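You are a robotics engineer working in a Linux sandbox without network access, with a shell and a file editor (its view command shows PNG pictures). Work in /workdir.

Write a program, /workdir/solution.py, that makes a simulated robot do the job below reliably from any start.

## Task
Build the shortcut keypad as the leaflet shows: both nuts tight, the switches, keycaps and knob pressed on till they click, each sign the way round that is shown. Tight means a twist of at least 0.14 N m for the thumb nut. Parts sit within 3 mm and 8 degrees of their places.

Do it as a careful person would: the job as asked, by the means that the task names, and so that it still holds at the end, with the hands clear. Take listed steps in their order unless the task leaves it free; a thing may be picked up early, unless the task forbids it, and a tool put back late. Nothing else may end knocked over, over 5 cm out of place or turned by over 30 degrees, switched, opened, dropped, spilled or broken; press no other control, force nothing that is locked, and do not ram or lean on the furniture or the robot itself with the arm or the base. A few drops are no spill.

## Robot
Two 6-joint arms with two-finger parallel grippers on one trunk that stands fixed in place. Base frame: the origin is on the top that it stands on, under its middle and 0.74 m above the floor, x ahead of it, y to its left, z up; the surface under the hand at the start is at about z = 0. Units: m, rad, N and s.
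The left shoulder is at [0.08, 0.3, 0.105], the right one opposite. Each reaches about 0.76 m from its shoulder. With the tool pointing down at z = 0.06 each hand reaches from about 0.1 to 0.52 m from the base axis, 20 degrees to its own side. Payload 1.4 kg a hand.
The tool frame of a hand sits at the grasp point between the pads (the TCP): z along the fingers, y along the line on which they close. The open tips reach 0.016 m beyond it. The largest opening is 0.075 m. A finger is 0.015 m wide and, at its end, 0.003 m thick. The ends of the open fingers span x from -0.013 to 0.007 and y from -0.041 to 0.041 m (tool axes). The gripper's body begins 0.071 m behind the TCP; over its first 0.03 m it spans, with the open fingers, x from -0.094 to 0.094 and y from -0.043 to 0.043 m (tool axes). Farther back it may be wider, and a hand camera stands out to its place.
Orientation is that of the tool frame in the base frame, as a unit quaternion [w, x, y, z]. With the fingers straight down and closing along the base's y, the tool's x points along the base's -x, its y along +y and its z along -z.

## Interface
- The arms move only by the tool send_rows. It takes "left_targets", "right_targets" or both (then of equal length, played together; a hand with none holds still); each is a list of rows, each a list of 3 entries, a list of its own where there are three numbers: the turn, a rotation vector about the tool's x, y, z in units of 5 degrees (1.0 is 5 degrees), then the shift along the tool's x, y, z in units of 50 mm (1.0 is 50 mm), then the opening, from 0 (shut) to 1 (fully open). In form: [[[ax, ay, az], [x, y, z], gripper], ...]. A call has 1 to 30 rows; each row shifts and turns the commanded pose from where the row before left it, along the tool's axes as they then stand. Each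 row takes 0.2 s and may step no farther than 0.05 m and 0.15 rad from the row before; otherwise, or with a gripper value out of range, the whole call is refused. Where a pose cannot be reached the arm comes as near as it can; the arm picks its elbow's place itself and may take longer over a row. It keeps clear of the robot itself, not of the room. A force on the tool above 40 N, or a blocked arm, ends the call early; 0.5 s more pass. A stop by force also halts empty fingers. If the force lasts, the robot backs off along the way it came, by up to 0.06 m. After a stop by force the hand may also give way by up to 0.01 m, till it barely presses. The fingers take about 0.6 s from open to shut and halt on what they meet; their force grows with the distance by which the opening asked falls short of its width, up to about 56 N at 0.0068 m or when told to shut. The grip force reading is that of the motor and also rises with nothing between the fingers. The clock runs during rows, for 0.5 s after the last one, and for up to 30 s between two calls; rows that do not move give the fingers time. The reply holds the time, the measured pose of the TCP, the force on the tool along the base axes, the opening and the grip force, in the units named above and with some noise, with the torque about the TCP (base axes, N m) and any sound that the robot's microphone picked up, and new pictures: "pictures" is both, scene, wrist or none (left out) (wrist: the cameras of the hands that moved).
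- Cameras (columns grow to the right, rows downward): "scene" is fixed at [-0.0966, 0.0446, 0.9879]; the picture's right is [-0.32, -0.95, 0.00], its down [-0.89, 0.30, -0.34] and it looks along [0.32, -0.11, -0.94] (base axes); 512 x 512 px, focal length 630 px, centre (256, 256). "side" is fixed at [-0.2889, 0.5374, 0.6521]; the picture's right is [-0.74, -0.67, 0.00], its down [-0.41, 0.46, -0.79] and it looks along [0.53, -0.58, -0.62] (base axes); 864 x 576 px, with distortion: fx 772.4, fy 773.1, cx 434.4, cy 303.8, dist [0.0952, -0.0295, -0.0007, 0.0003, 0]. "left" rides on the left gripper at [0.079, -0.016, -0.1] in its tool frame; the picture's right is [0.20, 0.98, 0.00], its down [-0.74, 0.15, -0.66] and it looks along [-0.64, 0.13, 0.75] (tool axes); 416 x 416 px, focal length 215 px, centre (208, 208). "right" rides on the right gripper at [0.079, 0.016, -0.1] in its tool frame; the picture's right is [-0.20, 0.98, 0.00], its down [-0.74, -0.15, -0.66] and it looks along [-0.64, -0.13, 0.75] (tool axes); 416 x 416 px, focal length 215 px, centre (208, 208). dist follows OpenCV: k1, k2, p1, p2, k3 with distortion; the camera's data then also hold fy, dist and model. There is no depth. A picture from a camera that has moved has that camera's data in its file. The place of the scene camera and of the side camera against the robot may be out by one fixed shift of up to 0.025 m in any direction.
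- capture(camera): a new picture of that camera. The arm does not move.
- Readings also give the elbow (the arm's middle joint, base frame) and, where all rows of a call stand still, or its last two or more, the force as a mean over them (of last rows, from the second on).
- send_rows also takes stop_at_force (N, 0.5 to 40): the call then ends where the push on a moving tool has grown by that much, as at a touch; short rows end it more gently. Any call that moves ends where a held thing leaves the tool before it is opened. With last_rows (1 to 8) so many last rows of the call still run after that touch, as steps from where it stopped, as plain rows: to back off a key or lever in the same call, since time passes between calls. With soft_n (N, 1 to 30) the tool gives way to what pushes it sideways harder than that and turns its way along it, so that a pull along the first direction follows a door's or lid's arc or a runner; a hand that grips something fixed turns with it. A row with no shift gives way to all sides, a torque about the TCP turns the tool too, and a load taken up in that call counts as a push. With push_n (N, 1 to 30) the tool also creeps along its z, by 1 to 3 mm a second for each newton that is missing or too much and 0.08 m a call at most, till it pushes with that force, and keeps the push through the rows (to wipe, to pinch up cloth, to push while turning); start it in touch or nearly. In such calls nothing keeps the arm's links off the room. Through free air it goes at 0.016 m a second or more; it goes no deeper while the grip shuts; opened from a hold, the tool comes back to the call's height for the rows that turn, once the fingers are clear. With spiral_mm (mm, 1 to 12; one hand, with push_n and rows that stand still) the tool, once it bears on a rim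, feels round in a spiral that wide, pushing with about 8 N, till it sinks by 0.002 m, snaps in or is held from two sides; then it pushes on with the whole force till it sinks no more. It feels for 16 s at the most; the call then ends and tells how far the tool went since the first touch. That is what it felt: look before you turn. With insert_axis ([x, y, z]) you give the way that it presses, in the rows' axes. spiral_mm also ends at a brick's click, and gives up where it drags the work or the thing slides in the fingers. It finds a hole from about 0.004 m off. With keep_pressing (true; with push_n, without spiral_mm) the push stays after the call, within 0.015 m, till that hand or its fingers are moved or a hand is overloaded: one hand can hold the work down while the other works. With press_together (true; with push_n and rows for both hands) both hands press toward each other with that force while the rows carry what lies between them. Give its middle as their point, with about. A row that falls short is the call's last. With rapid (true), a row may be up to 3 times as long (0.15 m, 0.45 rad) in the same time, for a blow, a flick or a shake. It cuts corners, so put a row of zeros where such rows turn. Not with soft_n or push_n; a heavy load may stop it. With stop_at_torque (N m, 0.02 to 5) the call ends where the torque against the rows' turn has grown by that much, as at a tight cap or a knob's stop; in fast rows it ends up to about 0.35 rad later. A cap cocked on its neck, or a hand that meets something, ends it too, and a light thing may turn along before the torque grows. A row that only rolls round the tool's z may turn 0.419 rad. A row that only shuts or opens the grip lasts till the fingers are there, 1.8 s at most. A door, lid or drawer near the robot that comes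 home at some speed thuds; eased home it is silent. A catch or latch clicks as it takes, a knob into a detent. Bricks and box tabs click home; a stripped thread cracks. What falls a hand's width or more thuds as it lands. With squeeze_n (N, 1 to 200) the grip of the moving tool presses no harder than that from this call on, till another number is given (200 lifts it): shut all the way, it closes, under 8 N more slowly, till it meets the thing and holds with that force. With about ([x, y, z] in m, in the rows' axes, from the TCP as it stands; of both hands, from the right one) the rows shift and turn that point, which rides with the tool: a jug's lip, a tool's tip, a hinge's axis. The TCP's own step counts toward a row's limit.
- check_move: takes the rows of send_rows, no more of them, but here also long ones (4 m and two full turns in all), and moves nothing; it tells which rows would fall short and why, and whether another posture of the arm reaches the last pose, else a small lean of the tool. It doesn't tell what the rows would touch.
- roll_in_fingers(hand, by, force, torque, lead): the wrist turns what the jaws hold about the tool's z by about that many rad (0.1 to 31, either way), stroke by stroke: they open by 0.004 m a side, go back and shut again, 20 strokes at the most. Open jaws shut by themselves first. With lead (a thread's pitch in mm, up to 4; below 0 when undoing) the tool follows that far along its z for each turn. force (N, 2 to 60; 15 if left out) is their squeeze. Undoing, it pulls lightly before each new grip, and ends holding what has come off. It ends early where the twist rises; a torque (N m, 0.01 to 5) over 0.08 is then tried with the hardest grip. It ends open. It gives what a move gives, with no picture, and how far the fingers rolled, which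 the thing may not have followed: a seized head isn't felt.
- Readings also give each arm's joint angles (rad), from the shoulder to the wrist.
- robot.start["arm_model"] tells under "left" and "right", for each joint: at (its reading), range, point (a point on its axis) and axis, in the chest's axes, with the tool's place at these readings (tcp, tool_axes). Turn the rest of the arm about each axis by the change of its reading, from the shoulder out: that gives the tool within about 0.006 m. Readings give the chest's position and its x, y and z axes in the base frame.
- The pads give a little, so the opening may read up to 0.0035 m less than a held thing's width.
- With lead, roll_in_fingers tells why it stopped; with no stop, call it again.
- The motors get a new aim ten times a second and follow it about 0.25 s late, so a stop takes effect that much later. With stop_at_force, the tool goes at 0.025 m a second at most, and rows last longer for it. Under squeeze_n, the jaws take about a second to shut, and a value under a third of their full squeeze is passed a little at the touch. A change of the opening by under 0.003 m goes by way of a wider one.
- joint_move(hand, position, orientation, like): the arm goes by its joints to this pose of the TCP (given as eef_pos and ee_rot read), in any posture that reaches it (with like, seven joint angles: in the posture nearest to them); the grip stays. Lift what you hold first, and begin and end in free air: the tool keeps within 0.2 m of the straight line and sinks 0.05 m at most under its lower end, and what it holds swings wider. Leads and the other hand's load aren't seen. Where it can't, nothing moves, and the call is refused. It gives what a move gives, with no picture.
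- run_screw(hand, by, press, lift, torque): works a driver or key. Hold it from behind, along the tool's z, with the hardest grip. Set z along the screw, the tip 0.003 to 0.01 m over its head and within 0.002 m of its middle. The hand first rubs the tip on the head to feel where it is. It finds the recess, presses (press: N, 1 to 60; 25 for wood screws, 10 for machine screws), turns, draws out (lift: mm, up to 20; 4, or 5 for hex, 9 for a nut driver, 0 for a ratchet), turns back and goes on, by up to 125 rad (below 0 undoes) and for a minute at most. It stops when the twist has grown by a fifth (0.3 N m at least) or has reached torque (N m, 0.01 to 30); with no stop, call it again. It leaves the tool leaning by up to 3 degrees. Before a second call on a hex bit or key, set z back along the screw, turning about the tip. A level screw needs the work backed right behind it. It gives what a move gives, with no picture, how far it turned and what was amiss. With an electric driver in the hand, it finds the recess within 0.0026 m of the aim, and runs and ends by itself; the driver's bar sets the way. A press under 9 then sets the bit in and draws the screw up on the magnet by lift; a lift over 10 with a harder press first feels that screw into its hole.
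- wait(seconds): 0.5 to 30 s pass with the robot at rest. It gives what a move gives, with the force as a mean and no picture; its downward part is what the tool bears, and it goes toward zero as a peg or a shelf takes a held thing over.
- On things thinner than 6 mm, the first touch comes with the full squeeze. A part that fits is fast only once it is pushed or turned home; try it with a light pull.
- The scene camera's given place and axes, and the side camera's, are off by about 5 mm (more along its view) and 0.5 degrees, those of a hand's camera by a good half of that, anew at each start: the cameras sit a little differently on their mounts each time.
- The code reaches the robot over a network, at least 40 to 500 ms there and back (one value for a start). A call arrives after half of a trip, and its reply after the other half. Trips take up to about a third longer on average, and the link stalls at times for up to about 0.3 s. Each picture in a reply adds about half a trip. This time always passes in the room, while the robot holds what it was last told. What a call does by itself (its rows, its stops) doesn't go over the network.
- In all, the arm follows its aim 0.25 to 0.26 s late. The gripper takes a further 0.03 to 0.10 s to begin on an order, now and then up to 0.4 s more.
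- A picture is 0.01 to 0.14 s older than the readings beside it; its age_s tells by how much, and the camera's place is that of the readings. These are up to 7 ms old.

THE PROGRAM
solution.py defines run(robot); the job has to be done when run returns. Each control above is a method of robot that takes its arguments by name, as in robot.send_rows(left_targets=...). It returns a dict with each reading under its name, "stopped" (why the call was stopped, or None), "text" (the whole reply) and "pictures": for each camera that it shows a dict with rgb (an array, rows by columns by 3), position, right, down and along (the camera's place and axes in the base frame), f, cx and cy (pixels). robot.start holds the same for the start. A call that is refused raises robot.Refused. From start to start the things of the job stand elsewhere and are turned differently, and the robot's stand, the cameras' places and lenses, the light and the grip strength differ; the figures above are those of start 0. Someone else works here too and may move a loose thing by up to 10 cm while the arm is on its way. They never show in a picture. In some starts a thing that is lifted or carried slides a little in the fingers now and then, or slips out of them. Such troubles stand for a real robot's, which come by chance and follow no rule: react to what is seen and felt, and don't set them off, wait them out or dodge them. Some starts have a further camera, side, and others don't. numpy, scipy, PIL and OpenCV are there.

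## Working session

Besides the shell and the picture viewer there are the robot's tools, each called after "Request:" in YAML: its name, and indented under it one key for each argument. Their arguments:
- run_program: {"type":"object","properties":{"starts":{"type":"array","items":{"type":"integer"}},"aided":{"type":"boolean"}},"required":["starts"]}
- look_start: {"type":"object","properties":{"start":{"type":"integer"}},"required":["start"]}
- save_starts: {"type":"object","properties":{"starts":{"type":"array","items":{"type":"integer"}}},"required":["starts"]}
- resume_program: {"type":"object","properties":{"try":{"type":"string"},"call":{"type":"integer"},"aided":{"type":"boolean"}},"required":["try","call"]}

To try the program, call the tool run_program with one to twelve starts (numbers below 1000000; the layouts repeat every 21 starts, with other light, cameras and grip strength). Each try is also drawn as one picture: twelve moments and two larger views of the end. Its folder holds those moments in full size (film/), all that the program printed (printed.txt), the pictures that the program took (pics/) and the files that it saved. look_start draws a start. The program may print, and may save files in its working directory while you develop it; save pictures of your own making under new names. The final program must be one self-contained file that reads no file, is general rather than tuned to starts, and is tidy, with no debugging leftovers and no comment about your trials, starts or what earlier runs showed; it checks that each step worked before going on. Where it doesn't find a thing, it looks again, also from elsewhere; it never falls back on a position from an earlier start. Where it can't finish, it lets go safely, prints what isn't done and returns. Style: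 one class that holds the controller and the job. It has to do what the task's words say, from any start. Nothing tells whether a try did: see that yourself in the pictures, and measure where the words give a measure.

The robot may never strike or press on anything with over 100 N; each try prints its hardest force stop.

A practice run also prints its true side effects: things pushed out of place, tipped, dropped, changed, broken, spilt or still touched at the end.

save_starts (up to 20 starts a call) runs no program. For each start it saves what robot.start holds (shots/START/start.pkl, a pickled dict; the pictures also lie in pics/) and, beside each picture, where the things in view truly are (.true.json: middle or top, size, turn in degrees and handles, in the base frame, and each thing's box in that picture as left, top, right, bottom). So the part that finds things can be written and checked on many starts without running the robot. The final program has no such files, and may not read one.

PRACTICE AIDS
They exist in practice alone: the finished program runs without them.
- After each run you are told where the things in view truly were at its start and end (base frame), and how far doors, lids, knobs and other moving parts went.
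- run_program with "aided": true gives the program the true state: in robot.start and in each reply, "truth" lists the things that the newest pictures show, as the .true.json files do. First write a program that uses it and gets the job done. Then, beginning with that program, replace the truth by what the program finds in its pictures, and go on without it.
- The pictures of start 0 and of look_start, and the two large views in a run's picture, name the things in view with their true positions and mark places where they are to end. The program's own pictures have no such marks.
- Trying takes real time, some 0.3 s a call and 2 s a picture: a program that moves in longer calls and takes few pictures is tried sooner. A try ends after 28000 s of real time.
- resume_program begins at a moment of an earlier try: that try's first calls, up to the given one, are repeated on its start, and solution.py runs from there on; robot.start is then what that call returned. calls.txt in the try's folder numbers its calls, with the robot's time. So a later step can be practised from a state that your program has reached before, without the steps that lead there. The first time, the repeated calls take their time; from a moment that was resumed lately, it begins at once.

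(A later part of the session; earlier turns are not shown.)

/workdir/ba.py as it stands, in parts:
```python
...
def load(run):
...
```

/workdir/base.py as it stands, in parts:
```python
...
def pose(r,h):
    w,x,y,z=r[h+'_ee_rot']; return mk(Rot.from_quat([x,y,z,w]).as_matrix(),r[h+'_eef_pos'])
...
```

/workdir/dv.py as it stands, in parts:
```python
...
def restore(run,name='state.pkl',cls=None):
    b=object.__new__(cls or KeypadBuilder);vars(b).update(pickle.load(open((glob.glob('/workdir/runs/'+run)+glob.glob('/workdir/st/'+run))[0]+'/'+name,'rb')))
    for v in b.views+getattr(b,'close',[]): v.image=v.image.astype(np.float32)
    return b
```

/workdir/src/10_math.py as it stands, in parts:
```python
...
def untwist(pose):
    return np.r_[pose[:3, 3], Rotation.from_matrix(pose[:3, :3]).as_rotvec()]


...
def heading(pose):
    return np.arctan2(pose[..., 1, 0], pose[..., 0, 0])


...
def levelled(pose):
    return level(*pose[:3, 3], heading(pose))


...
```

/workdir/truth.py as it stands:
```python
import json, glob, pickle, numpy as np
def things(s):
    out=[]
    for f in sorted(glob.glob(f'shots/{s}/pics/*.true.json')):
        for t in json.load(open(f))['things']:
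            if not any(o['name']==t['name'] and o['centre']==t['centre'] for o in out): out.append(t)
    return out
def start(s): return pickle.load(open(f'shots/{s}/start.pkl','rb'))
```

```bash
cd /workdir; cat src/40_find.py src/50_plan.py; cat dv.py; cat a21.py; cat solution.py
```

```text
    # ------------------------------------------------------------------ finding the parts

    def chart(self, views, middle, half, pixel):
        """A map of the table round a point, with the direction of its edges as a doubled angle."""
        size = tuple(int(2 * extent / pixel) for extent in np.broadcast_to(half, 2))
        total, edges, weight = 0.0, 0.0, 1e-12
        for view in views:
            image, worth = self.flatten(view, level(*middle, 9 * MM), size, pixel)
            worth = cv2.erode(worth.astype(np.float32), np.ones((3, 3))) ** 4
            down, right = np.gradient(image, axis=(0, 1))
            field = ((down - 1j * right) ** 2).sum(2) / ((down ** 2 + right ** 2).sum(2) + 50)
            total, edges, weight = total + image * worth[..., None], edges + field * worth, weight + worth
        places = np.stack(np.meshgrid(*(pixel * (np.arange(n) - (n - 1) / 2) for n in size)), -1) + middle
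        image, edges = (total / weight[..., None]).clip(0, 255).astype(np.uint8), edges / weight
        offsets = np.add.outer(1j * span(15 * MM, pixel), span(15 * MM, pixel))
        ring = np.exp(-0.5 * ((abs(offsets) - 9.5 * MM) / (2.5 * MM)) ** 2 + 2j * np.angle(offsets))
        arcs = [ring * np.exp(6 * np.cos(np.angle(offsets) - angle * DEG)) for angle in range(0, 360, 45)]
        closed = np.sort([-correlate(edges, arc / abs(arc).sum()) for arc in arcs], 0)
        return Record(image=image, plain=cv2.medianBlur(image, 7), edges=edges, seen=weight > 1e-5, places=places,
                      pixel=pixel, spots=cv2.GaussianBlur(closed[:3].mean(0), (0, 0), 1))

    @staticmethod
    def peaks(response, chart, count):
        """The rows and columns of a map's highest peaks."""
        highest = maximum_filter(response, int(20 * MM / chart.pixel))
        rows, columns = np.nonzero((response == highest) & (response > 0) & chart.seen)
        best = np.argsort(-response[rows, columns])[:count]
        return rows[best], columns[best]

    def spot_small(self, thing, chart):
        """Rough poses where the map has the part's colour inside a small outline, and how closed that is."""
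        response = chart.spots * likeness(chart.plain, thing.colour) * ~self.taken(chart.places, thing)
        best = self.peaks(response - 0.04, chart, 4)
        return zip(level(*chart.places[best].T), np.minimum(chart.spots[best] / 0.3, 1) ** 0.5)

    def spot_long(self, thing, chart):
        """Rough poses where the map has the part's colour and edges that run like its outline."""
        kind, alike = thing.kind, likeness(chart.image, thing.colour) * chart.seen
        x, y = np.meshgrid(*[span(0.135, chart.pixel)] * 2)
        yaws, responses = np.arange(0, 360 if kind is BASE else 180, 3) * DEG, []
        for yaw in yaws:
            own = np.stack([x, y], -1) @ turn([0, 0, yaw])[:2, :2]
            past = abs(own - kind.middle[:2]) - kind.half[:2]
            outline = np.exp(-0.5 * (past.max(2) / (3 * MM)) ** 2 + 2j * yaw) * np.where(past.argmax(2), 1, -2)
            outside = (abs(own - kind.patch.middle[:2]) - kind.patch.half[:2]).max(2)
            body = (outside < 0) - 0.5 * ((outside > 0) & (outside < kind.patch.half[1] / 2))
            responses.append(correlate(chart.edges, outline / abs(outline).sum()).clip(0)
                             * correlate(alike, body / body.sum()).clip(0))
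        best = self.peaks(np.max(responses, 0), chart, 3)
        return level(*chart.places[best].T, 0, yaws[np.argmax(responses, 0)[best]])

    def taken(self, places, sought):
        """Which places on the table lie under other parts."""
        under = np.zeros(places.shape[:-1], bool)
        for thing in self.things:
            if thing is not sought and thing.pose is not None:
                own = (places - thing.pose[:2, 3]) @ thing.pose[:2, :2]
                under |= (abs(own - thing.kind.middle[:2]) < thing.kind.half[:2] + 4 * MM).all(-1)
        return under

    def best_views(self, views, point, count):
        worths = np.array([self.flatten(view, level(*point), (5, 5), 4 * MM)[1].min() for view in views])
        return [views[i] for i in np.argsort(-worths)[:count] if worths[i] > 0.3 * worths.max()]

    def examine_small(self, thing, views, rough, closed=1.0):
        """Fits a small part near a rough pose; gives how sure that is, from 0 to 1, and the pose."""
        x, y, yaw = grid(span(6, 1.5), span(6, 1.5), np.arange(0, 360 / (thing.kind.turns or 360), 15))
        poses = level(rough[0, 3] + x * MM, rough[1, 3] + y * MM, 0, yaw * DEG)
        fits = []
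        for view in self.best_views(views, rough[:3, 3], 3):
            pose, score = self.search([view], thing.shape, poses, [2, 2, 0.5, 0.1, 0.1, 8])
            fits.append((score * self.coloured(thing, [view], pose), pose))
        if not fits:
            return 0.0, rough
        return closed * np.mean(sorted(fit[0] for fit in fits)[-2:]), max(fits, key=lambda fit: fit[0])[1]

    def examine_long(self, thing, views, rough):
        """The same for a long part, which may lie raised or aslant."""
        views = [view for view in views if self.visible(view, thing.shape, rough)[1].sum() > 40]
        views = sorted(views, key=lambda view: norm(view.camera[:3, 3] - rough[:3, 3]))[:4]
        if not views:
            return 0.0, rough
        flat = thing.kind is BASE
        x, y, z, yaw = grid(span(8, 2), span(8 if flat else 4, 2), [0] if flat else [0, 5, 10], span(2, 2))
        poses = level(*rough[:2, 3], 0, heading(rough)) @ level(x * MM, y * MM, z * MM, yaw * DEG)
        pose, score = self.search(views, thing.shape, poses, [3, 3, 1, 0.3, 0.3, 2] if flat else [3, 3, 4, 10, 3, 2], 1.3)
        return score * self.coloured(thing, views, pose), pose

    def coloured(self, thing, views, pose):
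        """How well the pictures show a part's colour where the part would be."""
        length, width = (thing.kind.patch.half[:2] * 1.6 / MM).astype(int)
        plane = pose @ level(*thing.kind.patch.middle[:2], min(thing.kind.top, 9 * MM))
        patches = [self.flatten(view, plane, (length, width), MM) for view in views]
        colours = np.vstack([image[worth > 0] for image, worth in patches])
        return np.percentile(likeness(colours, thing.colour), 70) if len(colours) > 20 else 0.0

    def find(self, thing, views, chart):
        """All that may be the part on a map, the surest first: how sure it is, and the pose."""
        if thing.kind.long:
            fits = [self.examine_long(thing, views, rough @ level(yaw=yaw))
                    for rough in self.spot_long(thing, chart) for yaw in (0, np.pi)[:1 + (thing.kind is BOARD)]]
        else:
            fits = [self.examine_small(thing, views, *spot) for spot in self.spot_small(thing, chart)]
        return sorted((fit for fit in fits if fit[0] > (0.33 if thing.kind.long else 0.2)), key=lambda fit: -fit[0])

    def find_parts(self):
        """Finds what it can in the survey, and what else stands on the table."""
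        wide = self.chart(self.views, (0.26, 0.0), (0.32, 0.7), 3 * MM)
        for thing in (self.plate, self.board, self.base):
            fits = self.find(thing, self.views, wide)
            thing.pose = fits[0][1] if fits else None
            if not fits and not self.locate(thing):
                raise Stuck('the %s is nowhere to be seen' % thing.name)
        near = self.chart(self.views, (0.24, self.plate.pose[1, 3]), (0.28, 0.39), 1.5 * MM)
        fits = [(*fit, thing) for thing in self.things[3:] for fit in self.find(thing, self.views, near)]
        for _, pose, thing in sorted(fits, key=lambda fit: -fit[0]):
            if thing.pose is None and not self.taken(pose[:2, 3], thing):
                thing.pose = pose
        self.find_fixtures(wide)

    def find_fixtures(self, chart):
        """Notes what to keep clear of: the robot's feet and mast, the leaflet, the next kit, and dark bars."""
        white, (x, y) = chart.image.min(2).astype(np.float32), self.plate.pose[:2, 3]
        feet = level(*grid(x + np.arange(30, 130, 2) * MM, y, 0, span(14, 1) * DEG))
        beyond, before = (cv2.remap(white, ((carry(feet, grid(side * MM, span(0.18, 0.005), 0).T)[..., :2]
                                             - chart.places[0, 0]) / chart.pixel).astype(np.float32), None,
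                                    cv2.INTER_LINEAR) for side in (5, -5))
        foot = feet[np.median(beyond - before, 1).argmax()]
        self.fixtures = [(foot @ twist([0, 0, 0, 0, 0.5, 0]) @ level(0.05, 0, 0.15), [0.05, 0.27, 0.17], 0),
                         (level(0.36, y - 0.75), [0.16, 0.36, 0.06], 0), (level(0.36, y - 0.9), [0.16, 0.36, 0.11], 0),
                         (level(0, 0, 0.01), [0, 0, 0.01], 0.05), (level(0, 0, 0.15), [0, 0, 0.15], 0.03)]
        for arm in self.arms:
            self.fixtures += [(level(*arm.points[0, :2]), [0.033, 0.1, 0.003], 0),
                              (level(*arm.points[0, :2]), [0, 0, 0.11], 0.035)]
        grey = cv2.cvtColor(chart.image, cv2.COLOR_RGB2GRAY)
        under = maximum_filter(self.taken(chart.places, None), 3)
        self.clutter = cKDTree(chart.places[(grey < 0.72 * cv2.medianBlur(grey, 15)) & chart.seen & ~under])

    def locate(self, thing):
        """Looks for a part again: first round where it was, then all over the table."""
        rounds = [(self.views, (0.26, 0.0), (0.32, 0.7))]
        if thing.pose is not None:
            middle = thing.pose[:2, 3]
            nearest = sorted(self.views, key=lambda view: norm(view.camera[:2, 3] + 0.06 * view.camera[:2, 2] - middle))
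            rounds.insert(0, (nearest[:5], middle, 0.14 + thing.kind.half[0]))
        for earlier, middle, half in rounds:
            views = [self.travel(view.arm, view.joints, look=True) for view in self.views if any(view is v for v in earlier)]
            fits = self.find(thing, views, self.chart(views, middle, half, (3 if thing.kind.long else 1.5) * MM))
            if fits:
                thing.pose = fits[0][1]
                return True
        thing.pose = None
        return False

    def confirm(self, thing, view):
        """Finds a part in a close picture, near where it was; of its equal poses, keeps the nearest."""
        examine = self.examine_long if thing.kind.long else self.examine_small
        sure, pose = examine(thing, [view], thing.pose)
        self.note('confirm', thing.name, sure, (pose - thing.pose)[:3, 3] / MM)
        if sure < (0.42 if thing.kind.long else 0.27):
            return False
        step = 2 * np.pi / (thing.kind.turns or 1000)
        thing.pose = pose @ level(yaw=step * round(wrap(heading(thing.pose) - heading(pose)) / step))
        return True

    # ------------------------------------------------------------------ planning

    @staticmethod
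    def hand_points(gap):
        """Points on the fingers, the four corners of each tip first, and on the gripper's body."""
        heights = np.array([15.2, 8, 0, -8, -17, -32, -48, -68]) * MM
        sections = np.transpose([np.interp(-heights, -FINGER_SECTIONS[:, 0], column) for column in FINGER_SECTIONS.T])
        fingers = [[x, side * (gap / 2 + y), z] for z, low, high, thick in sections
                   for x in (low, high) for y in (0, thick) for side in (-1, 1)]
        return np.vstack([fingers, grid(span(0.09, 0.03), span(0.04, 0.02), [-0.071, -0.1]).T])

    def crowding(self, points, ignored=None, margin=6 * MM):
        """By how many mm sets of points come too near to things, summed over the things."""
        boxes = [(thing.pose @ level(*thing.kind.middle), thing.kind.half, 0) for thing in self.things
                 if thing is not ignored and thing.pose is not None]
        low = points[..., 2] < 0.02
        nearest = np.ones(low.shape)
        nearest[low] = np.hypot(self.clutter.query(points[low][:, :2])[0], (points[low][:, 2] - 0.01).clip(0))
        total = 0.5 * (margin - nearest.min(-1)).clip(0)
        for pose, half, radius in boxes + self.fixtures:
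            past = abs(carry(inv(pose), points)) - half
            distance = norm(past.clip(0), axis=-1) + past.max(-1).clip(None, 0) - radius
            total = total + (margin - distance.min(-1)).clip(0)
        return total / MM

    def allowed(self, arm, path):
        """How many of these joint aims in a row the robot would reach."""
        text = self.robot.check_move(**{arm.name + '_targets': self.rows(arm, path)})['text']
        short = re.search(r'fall short\W+rows? (\d+)', text)
        return len(path) if 'every row is in reach' in text else int(short.group(1)) - 1 if short else 0

    def hub(self, arm, joints):
        """Joints of an upright hand at an easy distance from its shoulder, turned like these."""
        return np.r_[np.clip(joints[0], -1.0, 1.0), PARK[1:5], joints[5]]

    def travel(self, arm, joints, **options):
        """Goes up, across and down again, by way of an easy distance from the shoulder if things are in the way."""
        if self.busy not in (None, arm):
            self.travel(self.busy, PARK)
        self.busy = None if joints is PARK else arm
        start, end = (self.above(arm, pose, max(CRUISE - pose[2, 3], 0))[0]
                      for pose in self.tool(arm, np.array([arm.link, joints])))
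        points = self.hand_points(max(arm.gap, arm.opening * FULL_GAP))
        if arm.load:
            kind = arm.load.kind
            points = np.vstack([points, carry(arm.hold, grid(*map(span, kind.half, kind.half)).T + kind.middle)])
        first, last = self.hub(arm, start), self.hub(arm, end)
        ways = [[start, *middle, end] for middle in ([], [first], [last], [first, last])]
        sweeps = [np.vstack([np.linspace(a, b, 9) for a, b in zip(way, way[1:])]) for way in ways]
        costs = [self.crowding(carry(self.tool(arm, sweep), points), arm.load, 0.015).max() + len(way)
                 for way, sweep in zip(ways, sweeps)]
        way = next((ways[i] for i in np.argsort(costs) if self.allowed(arm, sweeps[i]) == len(sweeps[i])), ways[-1])
        stops = [stop for stop, before in zip(way, [arm.link] + way) if abs(stop - before).max() > 0.02]
        return self.send(arm, self.route(arm, [stop for stop in stops if abs(stop - joints).max() > 0.02] + [joints]), **options)

    def grasps(self, thing):
        """Ways to hold a part: the tool's poses in the part's frame, before and after the grip has set the part
        straight between the pads, and how awkward each is."""
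        kind = thing.kind
        if kind.long:
            yaw, pitch, roll, along = grid([0, 180], span(15, 15), span(10, 10), [20, 0, 40, -20])
        else:
            yaw, pitch, roll, along = grid(np.arange(0, 360, 90 if kind.turns else 15), span(45, 15), span(24, 12), 0)
        poses = []
        for tipped in (roll, roll * kind.long):
            spin = level(yaw=yaw * DEG) @ DOWN @ frame(turn(np.outer(pitch, [0, DEG, 0])) @ turn(np.outer(tipped, [DEG, 0, 0])), [0, 0, 0])
            spin = spin @ level(-PAD, 0, 4 * MM - TIP)
            lowest = carry(spin, self.hand_points(2 * kind.half[1])[:8])[..., 2].min(1)
            poses.append(level(*(along * MM * np.array([-np.cos(yaw * DEG), -np.sin(yaw * DEG)])), kind.tips - lowest) @ spin)
        return *poses, (abs(pitch) / 15) ** 1.3 + abs(roll) / 4 + abs(along - 20 * kind.long) / 15

    def effort(self, arm, thing, tools, opening):
        """What speaks against these poses of the tool; infinite where they are out of reach."""
        joints, reached = self.solve(arm, tools, 0.05)
        reached &= self.above(arm, tools, 0.035)[1]
        room = np.minimum(joints - arm.limits[:, 0], arm.limits[:, 1] - joints).min(-1)
        crowded = self.crowding(carry(tools, self.hand_points(2 * thing.kind.half[1] + opening)), thing)
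        cramped = (0.2 - norm(tools[..., :2, 3] - arm.points[0, :2], axis=-1)).clip(0) * 20
        return np.where(reached, 0.6 * crowded + 4 * (0.2 - room).clip(0) + cramped + 0.2 * abs(joints[..., 0]), np.inf)

    def targets(self, thing):
        """The equally good poses of a part on the keypad."""
        turns = thing.kind.turns or 12
        return self.base.pose @ level(thing.x, 0, thing.kind.seat, np.arange(turns) * 2 * np.pi / turns)

    def free_spots(self, thing):
        """Poses on the open table where a part can be put down to take a new grip."""
        places = level(*grid(np.arange(0.14, 0.4, 0.02), span(0.4, 0.02)))
        extent = max(thing.kind.half[0], 0.02)
        ring = np.vstack([circle(2 * extent, 0.005, count=12), circle(extent, 0.005, count=6), [[0, 0, 0.005]]])
        costs = self.crowding(carry(places, ring), thing, 0.025) + 40 * norm(places[:, :2, 3] - [0.28, 0], axis=1)
        chosen = []
        for place in places[np.argsort(costs)]:
            if len(chosen) < 3 and all(norm(place - other) > 0.07 for other in chosen):
                chosen.append(place)
        return np.vstack([place @ level(yaw=np.arange(0, 360, 45) * DEG) for place in chosen])

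    def plan(self, thing):
        """Chooses the arm, the grip and where to bring a part: to the keypad, or first to a free spot."""
        before, after, awkward = self.grasps(thing)
        lying, targets, spots = levelled(thing.pose), self.targets(thing), self.free_spots(thing)
        plain = np.flatnonzero(awkward < (9 if thing.kind.long else 0.1))
        options, onward = [], np.full(len(spots), np.inf)
        for arm in self.arms:
            placing = self.effort(arm, thing, targets[:, None] @ after[plain], 6 * MM) + awkward[plain]
            if not thing.kind.long and thing.kind.turns:
                placing += 9 * abs((self.base.pose[:3, 0] @ (targets[:, None] @ after[plain])[..., :3, 1:2])[..., 0])
            again = self.effort(arm, thing, spots[:, None] @ after[plain], OPENING) + placing.min(0)
            onward = np.minimum(onward, again.min(1))
            picking = self.effort(arm, thing, lying @ before, OPENING) + awkward
            options += [(picking[i] + placing[:, k].min(), arm, i, targets[placing[:, k].argmin()], True)
                        for k, i in enumerate(plain)]
            options += [(picking[i], arm, i, None, False) for i in np.argsort(picking)[:30]]
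        for n, (cost, arm, i, goal, final) in enumerate(options):
            if not final and cost < np.inf:
                staging = self.effort(arm, thing, spots @ after[i], 6 * MM) + onward
                options[n] = (cost + 4 + staging.min(), arm, i, spots[staging.argmin()], False)
        verdicts = {}
        for cost, arm, i, goal, final in sorted(options, key=lambda option: option[0]):
            if cost < np.inf and all(self.in_reach(arm, tool, verdicts) for tool in (lying @ before[i], goal @ after[i])):
                self.note('plan', thing.name, arm.name, final, cost, awkward[i], len(verdicts), goal[:2, 3] / MM)
                return Record(arm=arm, grasp=before[i], hold=inv(after[i]), goal=goal, final=final)
        raise Stuck('no hand can reach the %s' % thing.name)

    def in_reach(self, arm, tool, verdicts):
        """Asks the robot whether it would come down to a pose without meeting itself."""
        key = arm.name, tool.tobytes()
        if key not in verdicts:
            high, low = self.above(arm, tool, np.array([max(CRUISE - tool[2, 3], 0), -0.008]))[0]
            hub = self.hub(arm, high)
            path = np.vstack([np.linspace(arm.aim, hub, 4)[1:], np.linspace(hub, high, 5)[1:], (high + low) / 2, low])
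            verdicts[key] = self.allowed(arm, path) == len(path)
        return verdicts[key]
import os
for k in('OMP_NUM_THREADS','OPENBLAS_NUM_THREADS'): os.environ[k]='1'
import sys,pickle,glob,time; sys.path.insert(0,'/workdir')
from kp import *
import kp
cv2.setNumThreads(1)
np.set_printoptions(suppress=True,linewidth=220,precision=1)
class Tap:
    """logs every call"""
    def __init__(s,r): s.r=r;s.start=r.start;s.Refused=r.Refused;s.log=[('start',{},r.start)]
    def __getattr__(s,n):
        def f(**k):
            r=getattr(s.r,n)(**k);s.log.append((n,k,r));return r
        return f
def pack(v): return Record(**{**vars(v),'image':v.image.astype(np.uint8)})
def save(b,name='state.pkl',**extra):
    d={k:v for k,v in vars(b).items() if k not in('robot','reply','views')};d['views']=[pack(v) for v in b.views];d.update(extra);pickle.dump(d,open(name,'wb'))
def restore(run,name='state.pkl',cls=None):
    b=object.__new__(cls or KeypadBuilder);vars(b).update(pickle.load(open((glob.glob('/workdir/runs/'+run)+glob.glob('/workdir/st/'+run))[0]+'/'+name,'rb')))
    for v in b.views+getattr(b,'close',[]): v.image=v.image.astype(np.float32)
    return b
from a15 import *
import truth
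class B(KeypadBuilder):
    def note(s,*w): print('  ',*[np.round(x,1) if isinstance(x,(float,np.ndarray,np.floating)) else x for x in w],flush=True)
    def allowed(s,arm,path): return len(path)
for s in map(int,sys.argv[2:]):
    o=restore('x_%d'%s);b=B(Record(start=truth.start(0)));b.arms=o.arms;b.views=o.views
    for a in b.arms: a.load=None
    t=time.time();b.find_parts();print(s,'%.0fs'%(time.time()-t),[th.name for th in b.things if th.pose is None or min(norm(th.pose[:2,3]-x['centre'][:2]) for x in tru(o,th))>.025],b.fixtures[0][0][:2,3]*1e3,b.clutter.n)
    save(b,'st/x_%d/found.pkl'%s,T=o.T,close=[pack(v) for v in o.close])
    for th in eval('b.things[%s]'%sys.argv[1]):
        t=time.time();b.plan(th);th.pose=b.targets(th)[0];print('      %.1fs'%(time.time()-t))
import sys; sys.path.insert(0,'/workdir')
from dv import *
import truth
def run(robot):
    r=Tap(robot);b=KeypadBuilder(r);s=int(os.getcwd().split('start')[-1]);close=[];rng=np.random.default_rng(s)
    T=[t for t in truth.things(s%21)]
    try:
        b.survey();t=time.time();c=b.calibrate();print(np.round(c[0],2).tolist(),round(c[1],2),'%.0fs'%(time.time()-t))
        W={}
        for l in r.log:
            for t in l[2].get('truth',[]): W[t['name'],tuple(t['centre'])]=t
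        T=[t for t in W.values() if 'amplifier' not in t['name']];py=[t for t in T if 'plate' in t['name']][0]['centre'][1];b.T=T
        for a in b.arms:
            for t in T:
                x,y,z=t['centre'];d=np.array([x-.06,y-.3*a.side])
                if y*a.side<-.02 or not .16<norm(d)<.44 or np.hypot(x,y)<.13 or y<py-.3: continue
                yaw=np.arctan2(d[1],d[0])+rng.choice([-1,1])*rng.uniform(.3 if x<.36 else .9,1.5);x=min(x,.42)
                P=level(x,y,np.array([.09,.07,.045 if z<.01 and 'board' not in t['name'] else .06]),yaw)@DOWN
                q,ok=b.solve(a,P)
                if not ok.all() or 'every row' not in r.check_move(**{a.name+'_targets':b.rows(a,np.vstack([np.linspace(a.aim,q[0],10),q]))})['text']: continue
                a.opening=.6;b.glide(a,q[0])
                for j in q[1:]: v=b.glide(a,j,look=True);v.truth=b.reply['truth'];v.of=t['name'];close.append(pack(v))
                b.glide(a,q[0])
            b.glide(a,PARK)
    finally:
        save(b,close=close);print([i for i,l in enumerate(r.log) if any('out of reach' in k for k in l[2]) or l[2].get('stopped')])
```

```bash
cd /workdir; cat a11.py a15.py truth.py last.py mont.py; cat a20.py | head -40; ls runs | tail -20; cat lg.py
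```

```text
from a7 import *
from mont import mont
S=pickle.load(open('small.pkl','rb'));b=object.__new__(KeypadBuilder)
P1={'switch':[13.4, 15.85, 8.5, 12.25, 12.0],'keycap':[18.5, 15.5, 10.0, 0.95],'nut':[21.5, 3.25, 12.75],'knob':[21.25, 21.0, 15.75]}
def overlay(b,v,sh,P,half=22,z=6,dots=True):
    px,seen=b.visible(v,sh,P);c=px.mean(0).round().astype(int)
    im=cv2.getRectSubPix(v.image.astype(np.uint8),(2*half+1,2*half+1),tuple(map(float,c)));im=cv2.resize(im,None,fx=z,fy=z,interpolation=cv2.INTER_LANCZOS4)
    im=(255*(im/255.)**.7).astype(np.uint8)
    if dots:
      for u in px[seen]: cv2.circle(im,tuple(((u-c+half+.5)*z).astype(int).tolist()),1,(255,255,255),-1)
    return im[...,::-1]
if __name__=='__main__':
  ims=[]
  for k in P1:
    o=[x for x in S if x.kind==k];sharp=lambda x:-cv2.Laplacian(x.views[1].image[:280],-1).std()
    for x in sorted(o,key=sharp)[:6 if k=='switch' else 3]:
        sh=SH[k](P1[k]);v=x.views[1];P=b.track([v],sh,x.pose,[2,2,1.,.01,.01,2],(2,1.5))[0];ims+=[overlay(b,v,sh,P,dots=False),overlay(b,v,sh,P)]
  mont(ims,6,'view/a.png')
from dv import *
def tru(b,th):
    k=th.name.split()
    key={'base':'keypad base','board':'circuit','plate':'switch plate','nut':'thumb nut','knob':'knurled'}.get(k[-1],k[0])
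    return [t for t in b.T if t['name'].startswith(key)]
if __name__=='__main__':
  for s in map(int,sys.argv[2:]):
    b=restore('x_%d'%s);b.things=leaflet();t0=time.time();ch=b.chart(b.views,[.25,.08],[.31,.63],3*MM);o=''
    for th in eval('b.things[%s]'%sys.argv[1]):
        if th.name=='first nut': ch=b.chart(b.views,[.24,b.things[2].pose[1,3]],[.28,.39],1.5*MM);o+=' %.0fs'%(time.time()-t0)
        F=b.find(th,b.views,ch);T=tru(b,th);good=[];bad=[]
        for f,p in F:
            t=min(T,key=lambda t:norm(p[:2,3]-t['centre'][:2]));d=norm(p[:2,3]-t['centre'][:2]);per=360/(th.kind.turns or 360)
            e=(heading(p)/DEG-t['yaw']+per/2)%per-per/2
            (good if d<.025 and (abs(e)<10 or not th.kind.long) else bad).append((f,e,p))
        g=good[0] if good else (0,0,np.eye(4));th.pose=g[2]
        o+=' %s %.0f/%.0f%s'%(th.name[:3],g[0]*100,bad[0][0]*100 if bad else 0,'(yaw%.0f)'%g[1] if abs(g[1])>8 else '')
        if th.kind.long: o+='[z%.0f t%.0f]'%(g[2][2,3]*1e3,np.arccos(g[2][2,2])/DEG)
    print(s,o,'%.0fs'%(time.time()-t0),flush=True);pickle.dump(b.things,open('st/x_%d/things.pkl'%s,'wb'))
import json, glob, pickle, numpy as np
def things(s):
    out=[]
    for f in sorted(glob.glob(f'shots/{s}/pics/*.true.json')):
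        for t in json.load(open(f))['things']:
            if not any(o['name']==t['name'] and o['centre']==t['centre'] for o in out): out.append(t)
    return out
def start(s): return pickle.load(open(f'shots/{s}/start.pkl','rb'))
import sys,glob
from mont import *
# usage: last.py run cam idxs cols scale [crop]
run=sorted(glob.glob('runs/*'))[-1] if sys.argv[1]=='-' else glob.glob('runs/'+sys.argv[1])[0]
fs=[f for f in sorted(glob.glob(run+'/pics/*.png')) if any(f.endswith(c+'.png') for c in sys.argv[2].split(','))]
sel=eval('np.array(fs)[%s]'%sys.argv[3]);print(run,len(fs),[f.split('/')[-1] for f in sel])
mont([str(f) for f in sel],int(sys.argv[4]),'view/a.png',float(sys.argv[5]),eval(sys.argv[6]) if len(sys.argv)>6 else None)
import sys, cv2, numpy as np
def mont(files, cols, out, scale=1.0, crop=None):
    ims=[]
    for f in files:
        im=cv2.imread(f) if isinstance(f,str) else f
        if im is None: continue
        if crop: im=im[crop[1]:crop[3],crop[0]:crop[2]]
        if scale!=1: im=cv2.resize(im,None,fx=scale,fy=scale,interpolation=cv2.INTER_CUBIC if scale>1 else cv2.INTER_AREA)
        ims.append(im)
    h=max(i.shape[0] for i in ims); w=max(i.shape[1] for i in ims)
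    rows=(len(ims)+cols-1)//cols
    M=np.zeros((rows*h,cols*w,3),np.uint8)
    for k,i in enumerate(ims):
        M[(k//cols)*h:(k//cols)*h+i.shape[0],(k%cols)*w:(k%cols)*w+i.shape[1]]=i
    cv2.imwrite(out,M)
from a15 import *
for s in map(int,sys.argv[1:]):
    b=restore('x_%d'%s);b.things=pickle.load(open('st/x_%d/things.pkl'%s,'rb'));ch=b.chart(b.views,[.24,b.things[2].pose[1,3]],[.28,.39],1.5*MM);o=''
    for th in b.things[3:]: th.pose=None
    for th in b.things[4:]:
        r=ch.spots*likeness(ch.plain,th.colour)*~b.taken(ch.places,th);pk=b.peaks(r,ch,8);T=tru(b,th)
        ok=np.array([min(norm(p-t['centre'][:2]) for t in T)<.025 for p in ch.places[pk]]);v=r[pk]
        o+=' %s %.0f/%.0f'%(th.name[:3],100*(v[ok][len(T)-1] if ok.sum()>=len(T) else 0),100*v[~ok][0])
    print(s,o)
035_start46
035_start47
035_start48
035_start49
035_start50
035_start51
035_start52
036_start63
037_start64
037_start65
037_start66
037_start67
037_start68
037_start69
037_start70
037_start71
037_start72
037_start73
037_start74
037_start75
import pickle,numpy as np,sys,glob
L=pickle.load(open(glob.glob('runs/'+sys.argv[1]+'*')[0]+'/log.pkl','rb'));h=sys.argv[2]
for i in range(int(sys.argv[3]),min(len(L),int(sys.argv[4]))):
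    l=L[i];r=l[2]
    if 'left_eef_pos' in r: print(i,l[0],r[h+'_eef_pos'],(l[3][h][:3,3]).round(3),np.array(r[h+'_joint angles'])[[0,1,3,4,5,6]].round(2),[k+str(r[k]) for k in r if k not in L[0][2] and 'mean' not in k and 'allow' not in k and k!='truth'])
```

View /workdir/start0/pics/000_scene.png

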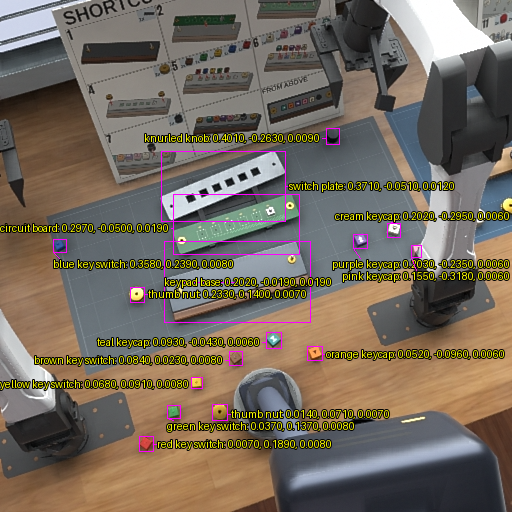

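View /workdir/start0/pics/000_side.png

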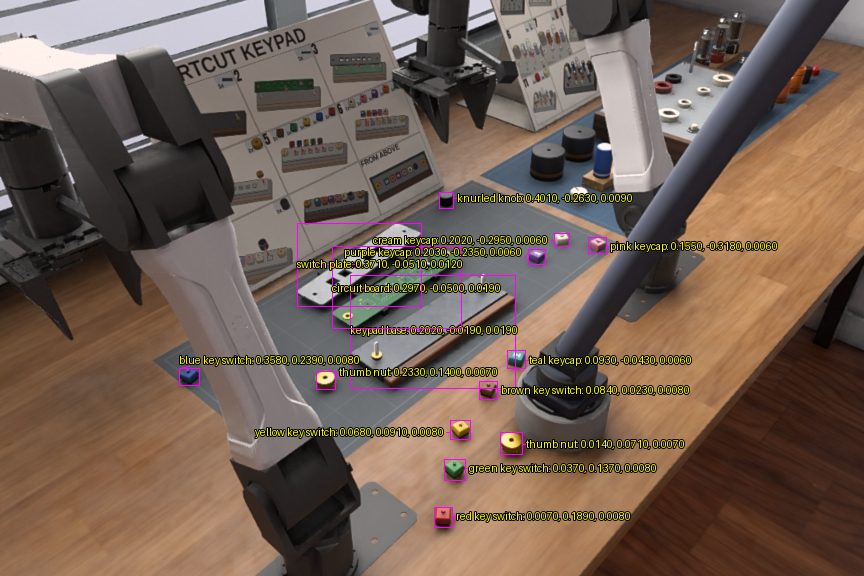

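```bash
cd /workdir; cat > a22.py <<'E'
from a15 import *
for s in range(63,76):
    o=restore('x_%d'%s);W={}
    for t in o.T: W.setdefault(t['name'],[]).append(np.array(t['centre']))
    mv=set()
    for v in o.close:
        for t in v.truth:
            if t['name'] in W and min(norm(t['centre']-c) for c in W[t['name']])>.02: mv.add(t['name'])
    th=pickle.load(open('st/x_%d/things.pkl'%s,'rb'))
    print(s,mv,[(t.name,(t.pose[:3,3]*1e3).round().tolist(),(untwist(inv(levelled(t.pose))@t.pose)[3:5]/DEG).round().tolist(),round(heading(t.pose)/DEG)) for t in th[:3]])
E
python3 a22.py; grep -n "def \|roll\|torque" e2.py | head -30; sed -n 1,60p ctl.py | head -80
```

```text
63 {'blue key switch'} [('base', [210.0, -10.0, 2.0], [0.0, -0.0], -91), ('board', [299.0, -39.0, 10.0], [-1.0, 0.0], -89), ('plate', [372.0, -38.0, 10.0], [0.0, -0.0], 97)]
64 {'brown key switch'} [('base', [120.0, -73.0, -1.0], [1.0, 0.0], 91), ('board', [357.0, -67.0, 2.0], [-2.0, -0.0], -89), ('plate', [447.0, -70.0, -1.0], [1.0, 0.0], 88)]
65 {'red key switch'} [('base', [240.0, -91.0, 2.0], [1.0, 0.0], -98), ('board', [353.0, -95.0, 10.0], [-1.0, 0.0], -87), ('plate', [448.0, -97.0, 9.0], [-0.0, -0.0], 98)]
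66 {'circuit board'} [('base', [219.0, -13.0, -1.0], [1.0, -0.0], -87), ('board', [338.0, 266.0, -2.0], [1.0, -1.0], 151), ('plate', [395.0, -54.0, 6.0], [0.0, 1.0], 93)]
67 {'knurled knob'} [('base', [197.0, -118.0, 2.0], [1.0, 0.0], -1), ('board', [378.0, 27.0, 6.0], [0.0, -3.0], -106), ('plate', [419.0, -104.0, 11.0], [-1.0, -0.0], 91)]
68 set() [('base', [232.0, 324.0, 1.0], [1.0, 0.0], -85), ('board', [165.0, 101.0, -1.0], [1.0, -0.0], -148), ('plate', [439.0, 339.0, 11.0], [-2.0, -0.0], 91)]
69 set() [('base', [267.0, -44.0, -1.0], [0.0, -0.0], -93), ('board', [344.0, 2.0, 5.0], [-1.0, -0.0], -89), ('plate', [415.0, 11.0, 6.0], [0.0, -0.0], 94)]
70 {'yellow key switch'} [('base', [246.0, 163.0, 1.0], [2.0, 0.0], -89), ('board', [352.0, 266.0, 9.0], [-1.0, 5.0], 74), ('plate', [414.0, 191.0, 9.0], [-2.0, 0.0], 83)]
71 set() [('base', [257.0, -99.0, 2.0], [0.0, 0.0], -88), ('board', [352.0, -53.0, 9.0], [-2.0, 0.0], -91), ('plate', [448.0, -86.0, 8.0], [-0.0, -0.0], 88)]
72 {'cream keycap'} [('base', [235.0, -112.0, 2.0], [1.0, 0.0], -90), ('board', [351.0, 195.0, -1.0], [2.0, 1.0], 88), ('plate', [423.0, -94.0, 9.0], [-1.0, 0.0], 81)]
73 set() [('base', [254.0, 97.0, 2.0], [1.0, -0.0], -90), ('board', [379.0, 180.0, 8.0], [-2.0, 5.0], 74), ('plate', [429.0, 97.0, 10.0], [-1.0, 0.0], 88)]
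74 set() [('base', [243.0, -76.0, 1.0], [1.0, -0.0], -75), ('board', [356.0, -94.0, 10.0], [-2.0, -0.0], -93), ('plate', [460.0, -97.0, 6.0], [15.0, -0.0], 97)]
75 {'thumb nut'} [('base', [272.0, 112.0, 2.0], [1.0, -1.0], -88), ('board', [349.0, 96.0, 10.0], [-1.0, 0.0], -92), ('plate', [425.0, 106.0, 9.0], [0.0, 0.0], 91)]
1:def run(robot):
from dev import *
KIN=np.array([3.5,7,4.5,5,5,5])*1e-3;STAT=np.array([8,18,10,13,13,13])*1e-3;LASH=np.array([2.2,0,0,0,0,0])*1e-3
class C(Z):
    def init(s,h):
        s.h=h;s.K=s.k[h];s.qm=qest(s.K,s.last,h);s.ql=s.qm.copy();c=s.K.ik(s.cmd[h],s.qm);s.qc=s.qm+np.clip(c-s.qm,-STAT,STAT);s.cmd[h]=s.K.fk(s.qc)
    def path(s,qs,free=True,**k):
        h=s.h;K=s.K;rows=sum([s.rows(h,K.fk(q),n=1) for q in qs],[]);s.call('send_rows',**{h+'_targets':rows},**k)
        q=qest(K,s.last,h);d=q-s.qm;s.qm=q;s.ql=np.clip(s.ql,q-LASH,q+LASH);lag=qs[-1]-q
        if s.last['stopped']: lag=lag*0
        elif free:
            mv=abs(d)>.003+2*LASH
            lag=np.clip(lag,np.where(mv&(d>0),.3*KIN,-STAT),np.where(mv&(d<0),-.3*KIN,STAT))
        s.qc=q+lag;s.cmd[h]=K.fk(s.qc)
    def fk(s,q): return tool(s.K,CAL[s.h][0],q)
    def move(s,T,**k):
        K=s.K;q1=K.ik(s.read_for(s.h,T));d=q1-s.ql;q1=q1+np.tanh(d/.01)*(KIN+LASH);q0=s.qc;n=1
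        while True:
            qs=[q0+(q1-q0)*i/n for i in range(n+1)];Ts=[K.fk(q) for q in qs]
            if all(np.linalg.norm(a[:3,3]-b[:3,3])<.04 and np.linalg.norm(logR(a[:3,:3].T@b[:3,:3]))<.14 for a,b in zip(Ts,Ts[1:])):break
            n+=1
        s.path(qs[1:],**k);return (s.fk(s.ql)-T)[:3,3]*1e3
    def land(s,z):
        q=s.ql.copy()
        for i in range(3): q[1]+=(z-s.fk(q)[2,3])/s.K.fk(q,True)[1][2,1]
        return q
    def hover(s,T,up):
        q=s.K.ik(s.read_for(s.h,T));q[1]+=up/s.K.fk(q,True)[1][2,1];return s.fk(q)
    def trim(s,p,tol=.0003,n=10):
        for i in range(n+1):
            q=s.land(p[2]);J=s.K.fk(q,True)[1];d=np.zeros(6);d[:3]=np.linalg.solve(J[:3,:3],p-s.fk(q)[:3,3]);d[1]=0
            mv=abs(d)*np.linalg.norm(J[:2],axis=0)>tol
            if not mv.any() or i==n: break
            sg=np.sign(d);lag=s.qc-s.qm;gap=sg*(s.ql+sg*LASH-s.qm)
            lag=np.where(mv,sg*np.maximum(sg*lag+np.maximum(.6*abs(d),.0012),KIN+gap+abs(d)),lag*np.array([1,.3,.3,.3,.3,.3]))
            s.path([s.qm+lag])
        return i,(s.fk(q)[:2,3]-p[:2])*1e3
    def sink(s,z,over=0,n=2,**k):
        lag=(s.qc-s.qm)*np.array([.6,1,0,.3,.3,.3]);q0=s.qm+lag;q1=q0.copy();q1[1]=s.land(z-over)[1]+KIN[1]*np.sign(s.land(z-over)[1]-s.ql[1])
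        s.path([q0]+[q0+(q1-q0)*(i+1)/n for i in range(n)],**k)
def tpos(x,name,near=None):
    x.pic(x.h);T=[t for t in x.log[-1][2]['truth'] if t['name'].startswith(name)]
    t=T[0] if near is None else min(T,key=lambda t:np.linalg.norm(np.array(t['centre'][:2])-near[:2]));return np.array(t['centre']),t['yaw']
def grab(x,name,near,z,g=.45,sq=20,fold=90,pref=None):
    h=x.h;az=np.degrees(np.arctan2(near[1]-(.3 if h=='left' else -.3),near[0]-.06));x.g[h]=g
    T=x.fk(x.ql);T[2,3]=.085;x.move(T)
    x.move(mk(down(az),[*near,.07]));p,yaw=tpos(x,name,near)
    pref=az if pref is None else pref
    yaw=pref+(yaw-pref+fold/2)%fold-fold/2;R=down(yaw);T=mk(R,[*p[:2],z])
    x.move(x.hover(T,.03));x.pic(h);x.move(x.hover(T,.008));x.trim(T[:3,3],.0007);x.sink(z);x.pic(h)
    x.grip(h,0,squeeze_n=sq);rep(x,h,'grip');x.move(mk(R,[*p[:2],.075]));print(tpos(x,name,p))
def press(x,dz,n=3,**k):
    T=x.cmd[x.h].copy();qs=[]
    for i in range(n): T[2,3]-=dz/n;qs.append(x.K.ik(T,x.qc))
    x.path(qs,free=False,**k)
def probe(x,name,goal,R,z,offs,over,stop):
    T=mk(R,[*goal,z]);x.move(mk(R,[*goal,.08]));x.move(x.hover(T,.014));ds=[]
    for i in range(3):
        x.move(x.hover(mk(R,[*(goal+i*np.array([.0007,.0013])),z]),.014-.002*i));ds.append(tpos(x,name)[0]-x.fk(x.ql)[:3,3]);print('inhand',(ds[-1]*1e3).round(1))
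    d=np.mean(ds,0)[:2]
    for o in offs:
```

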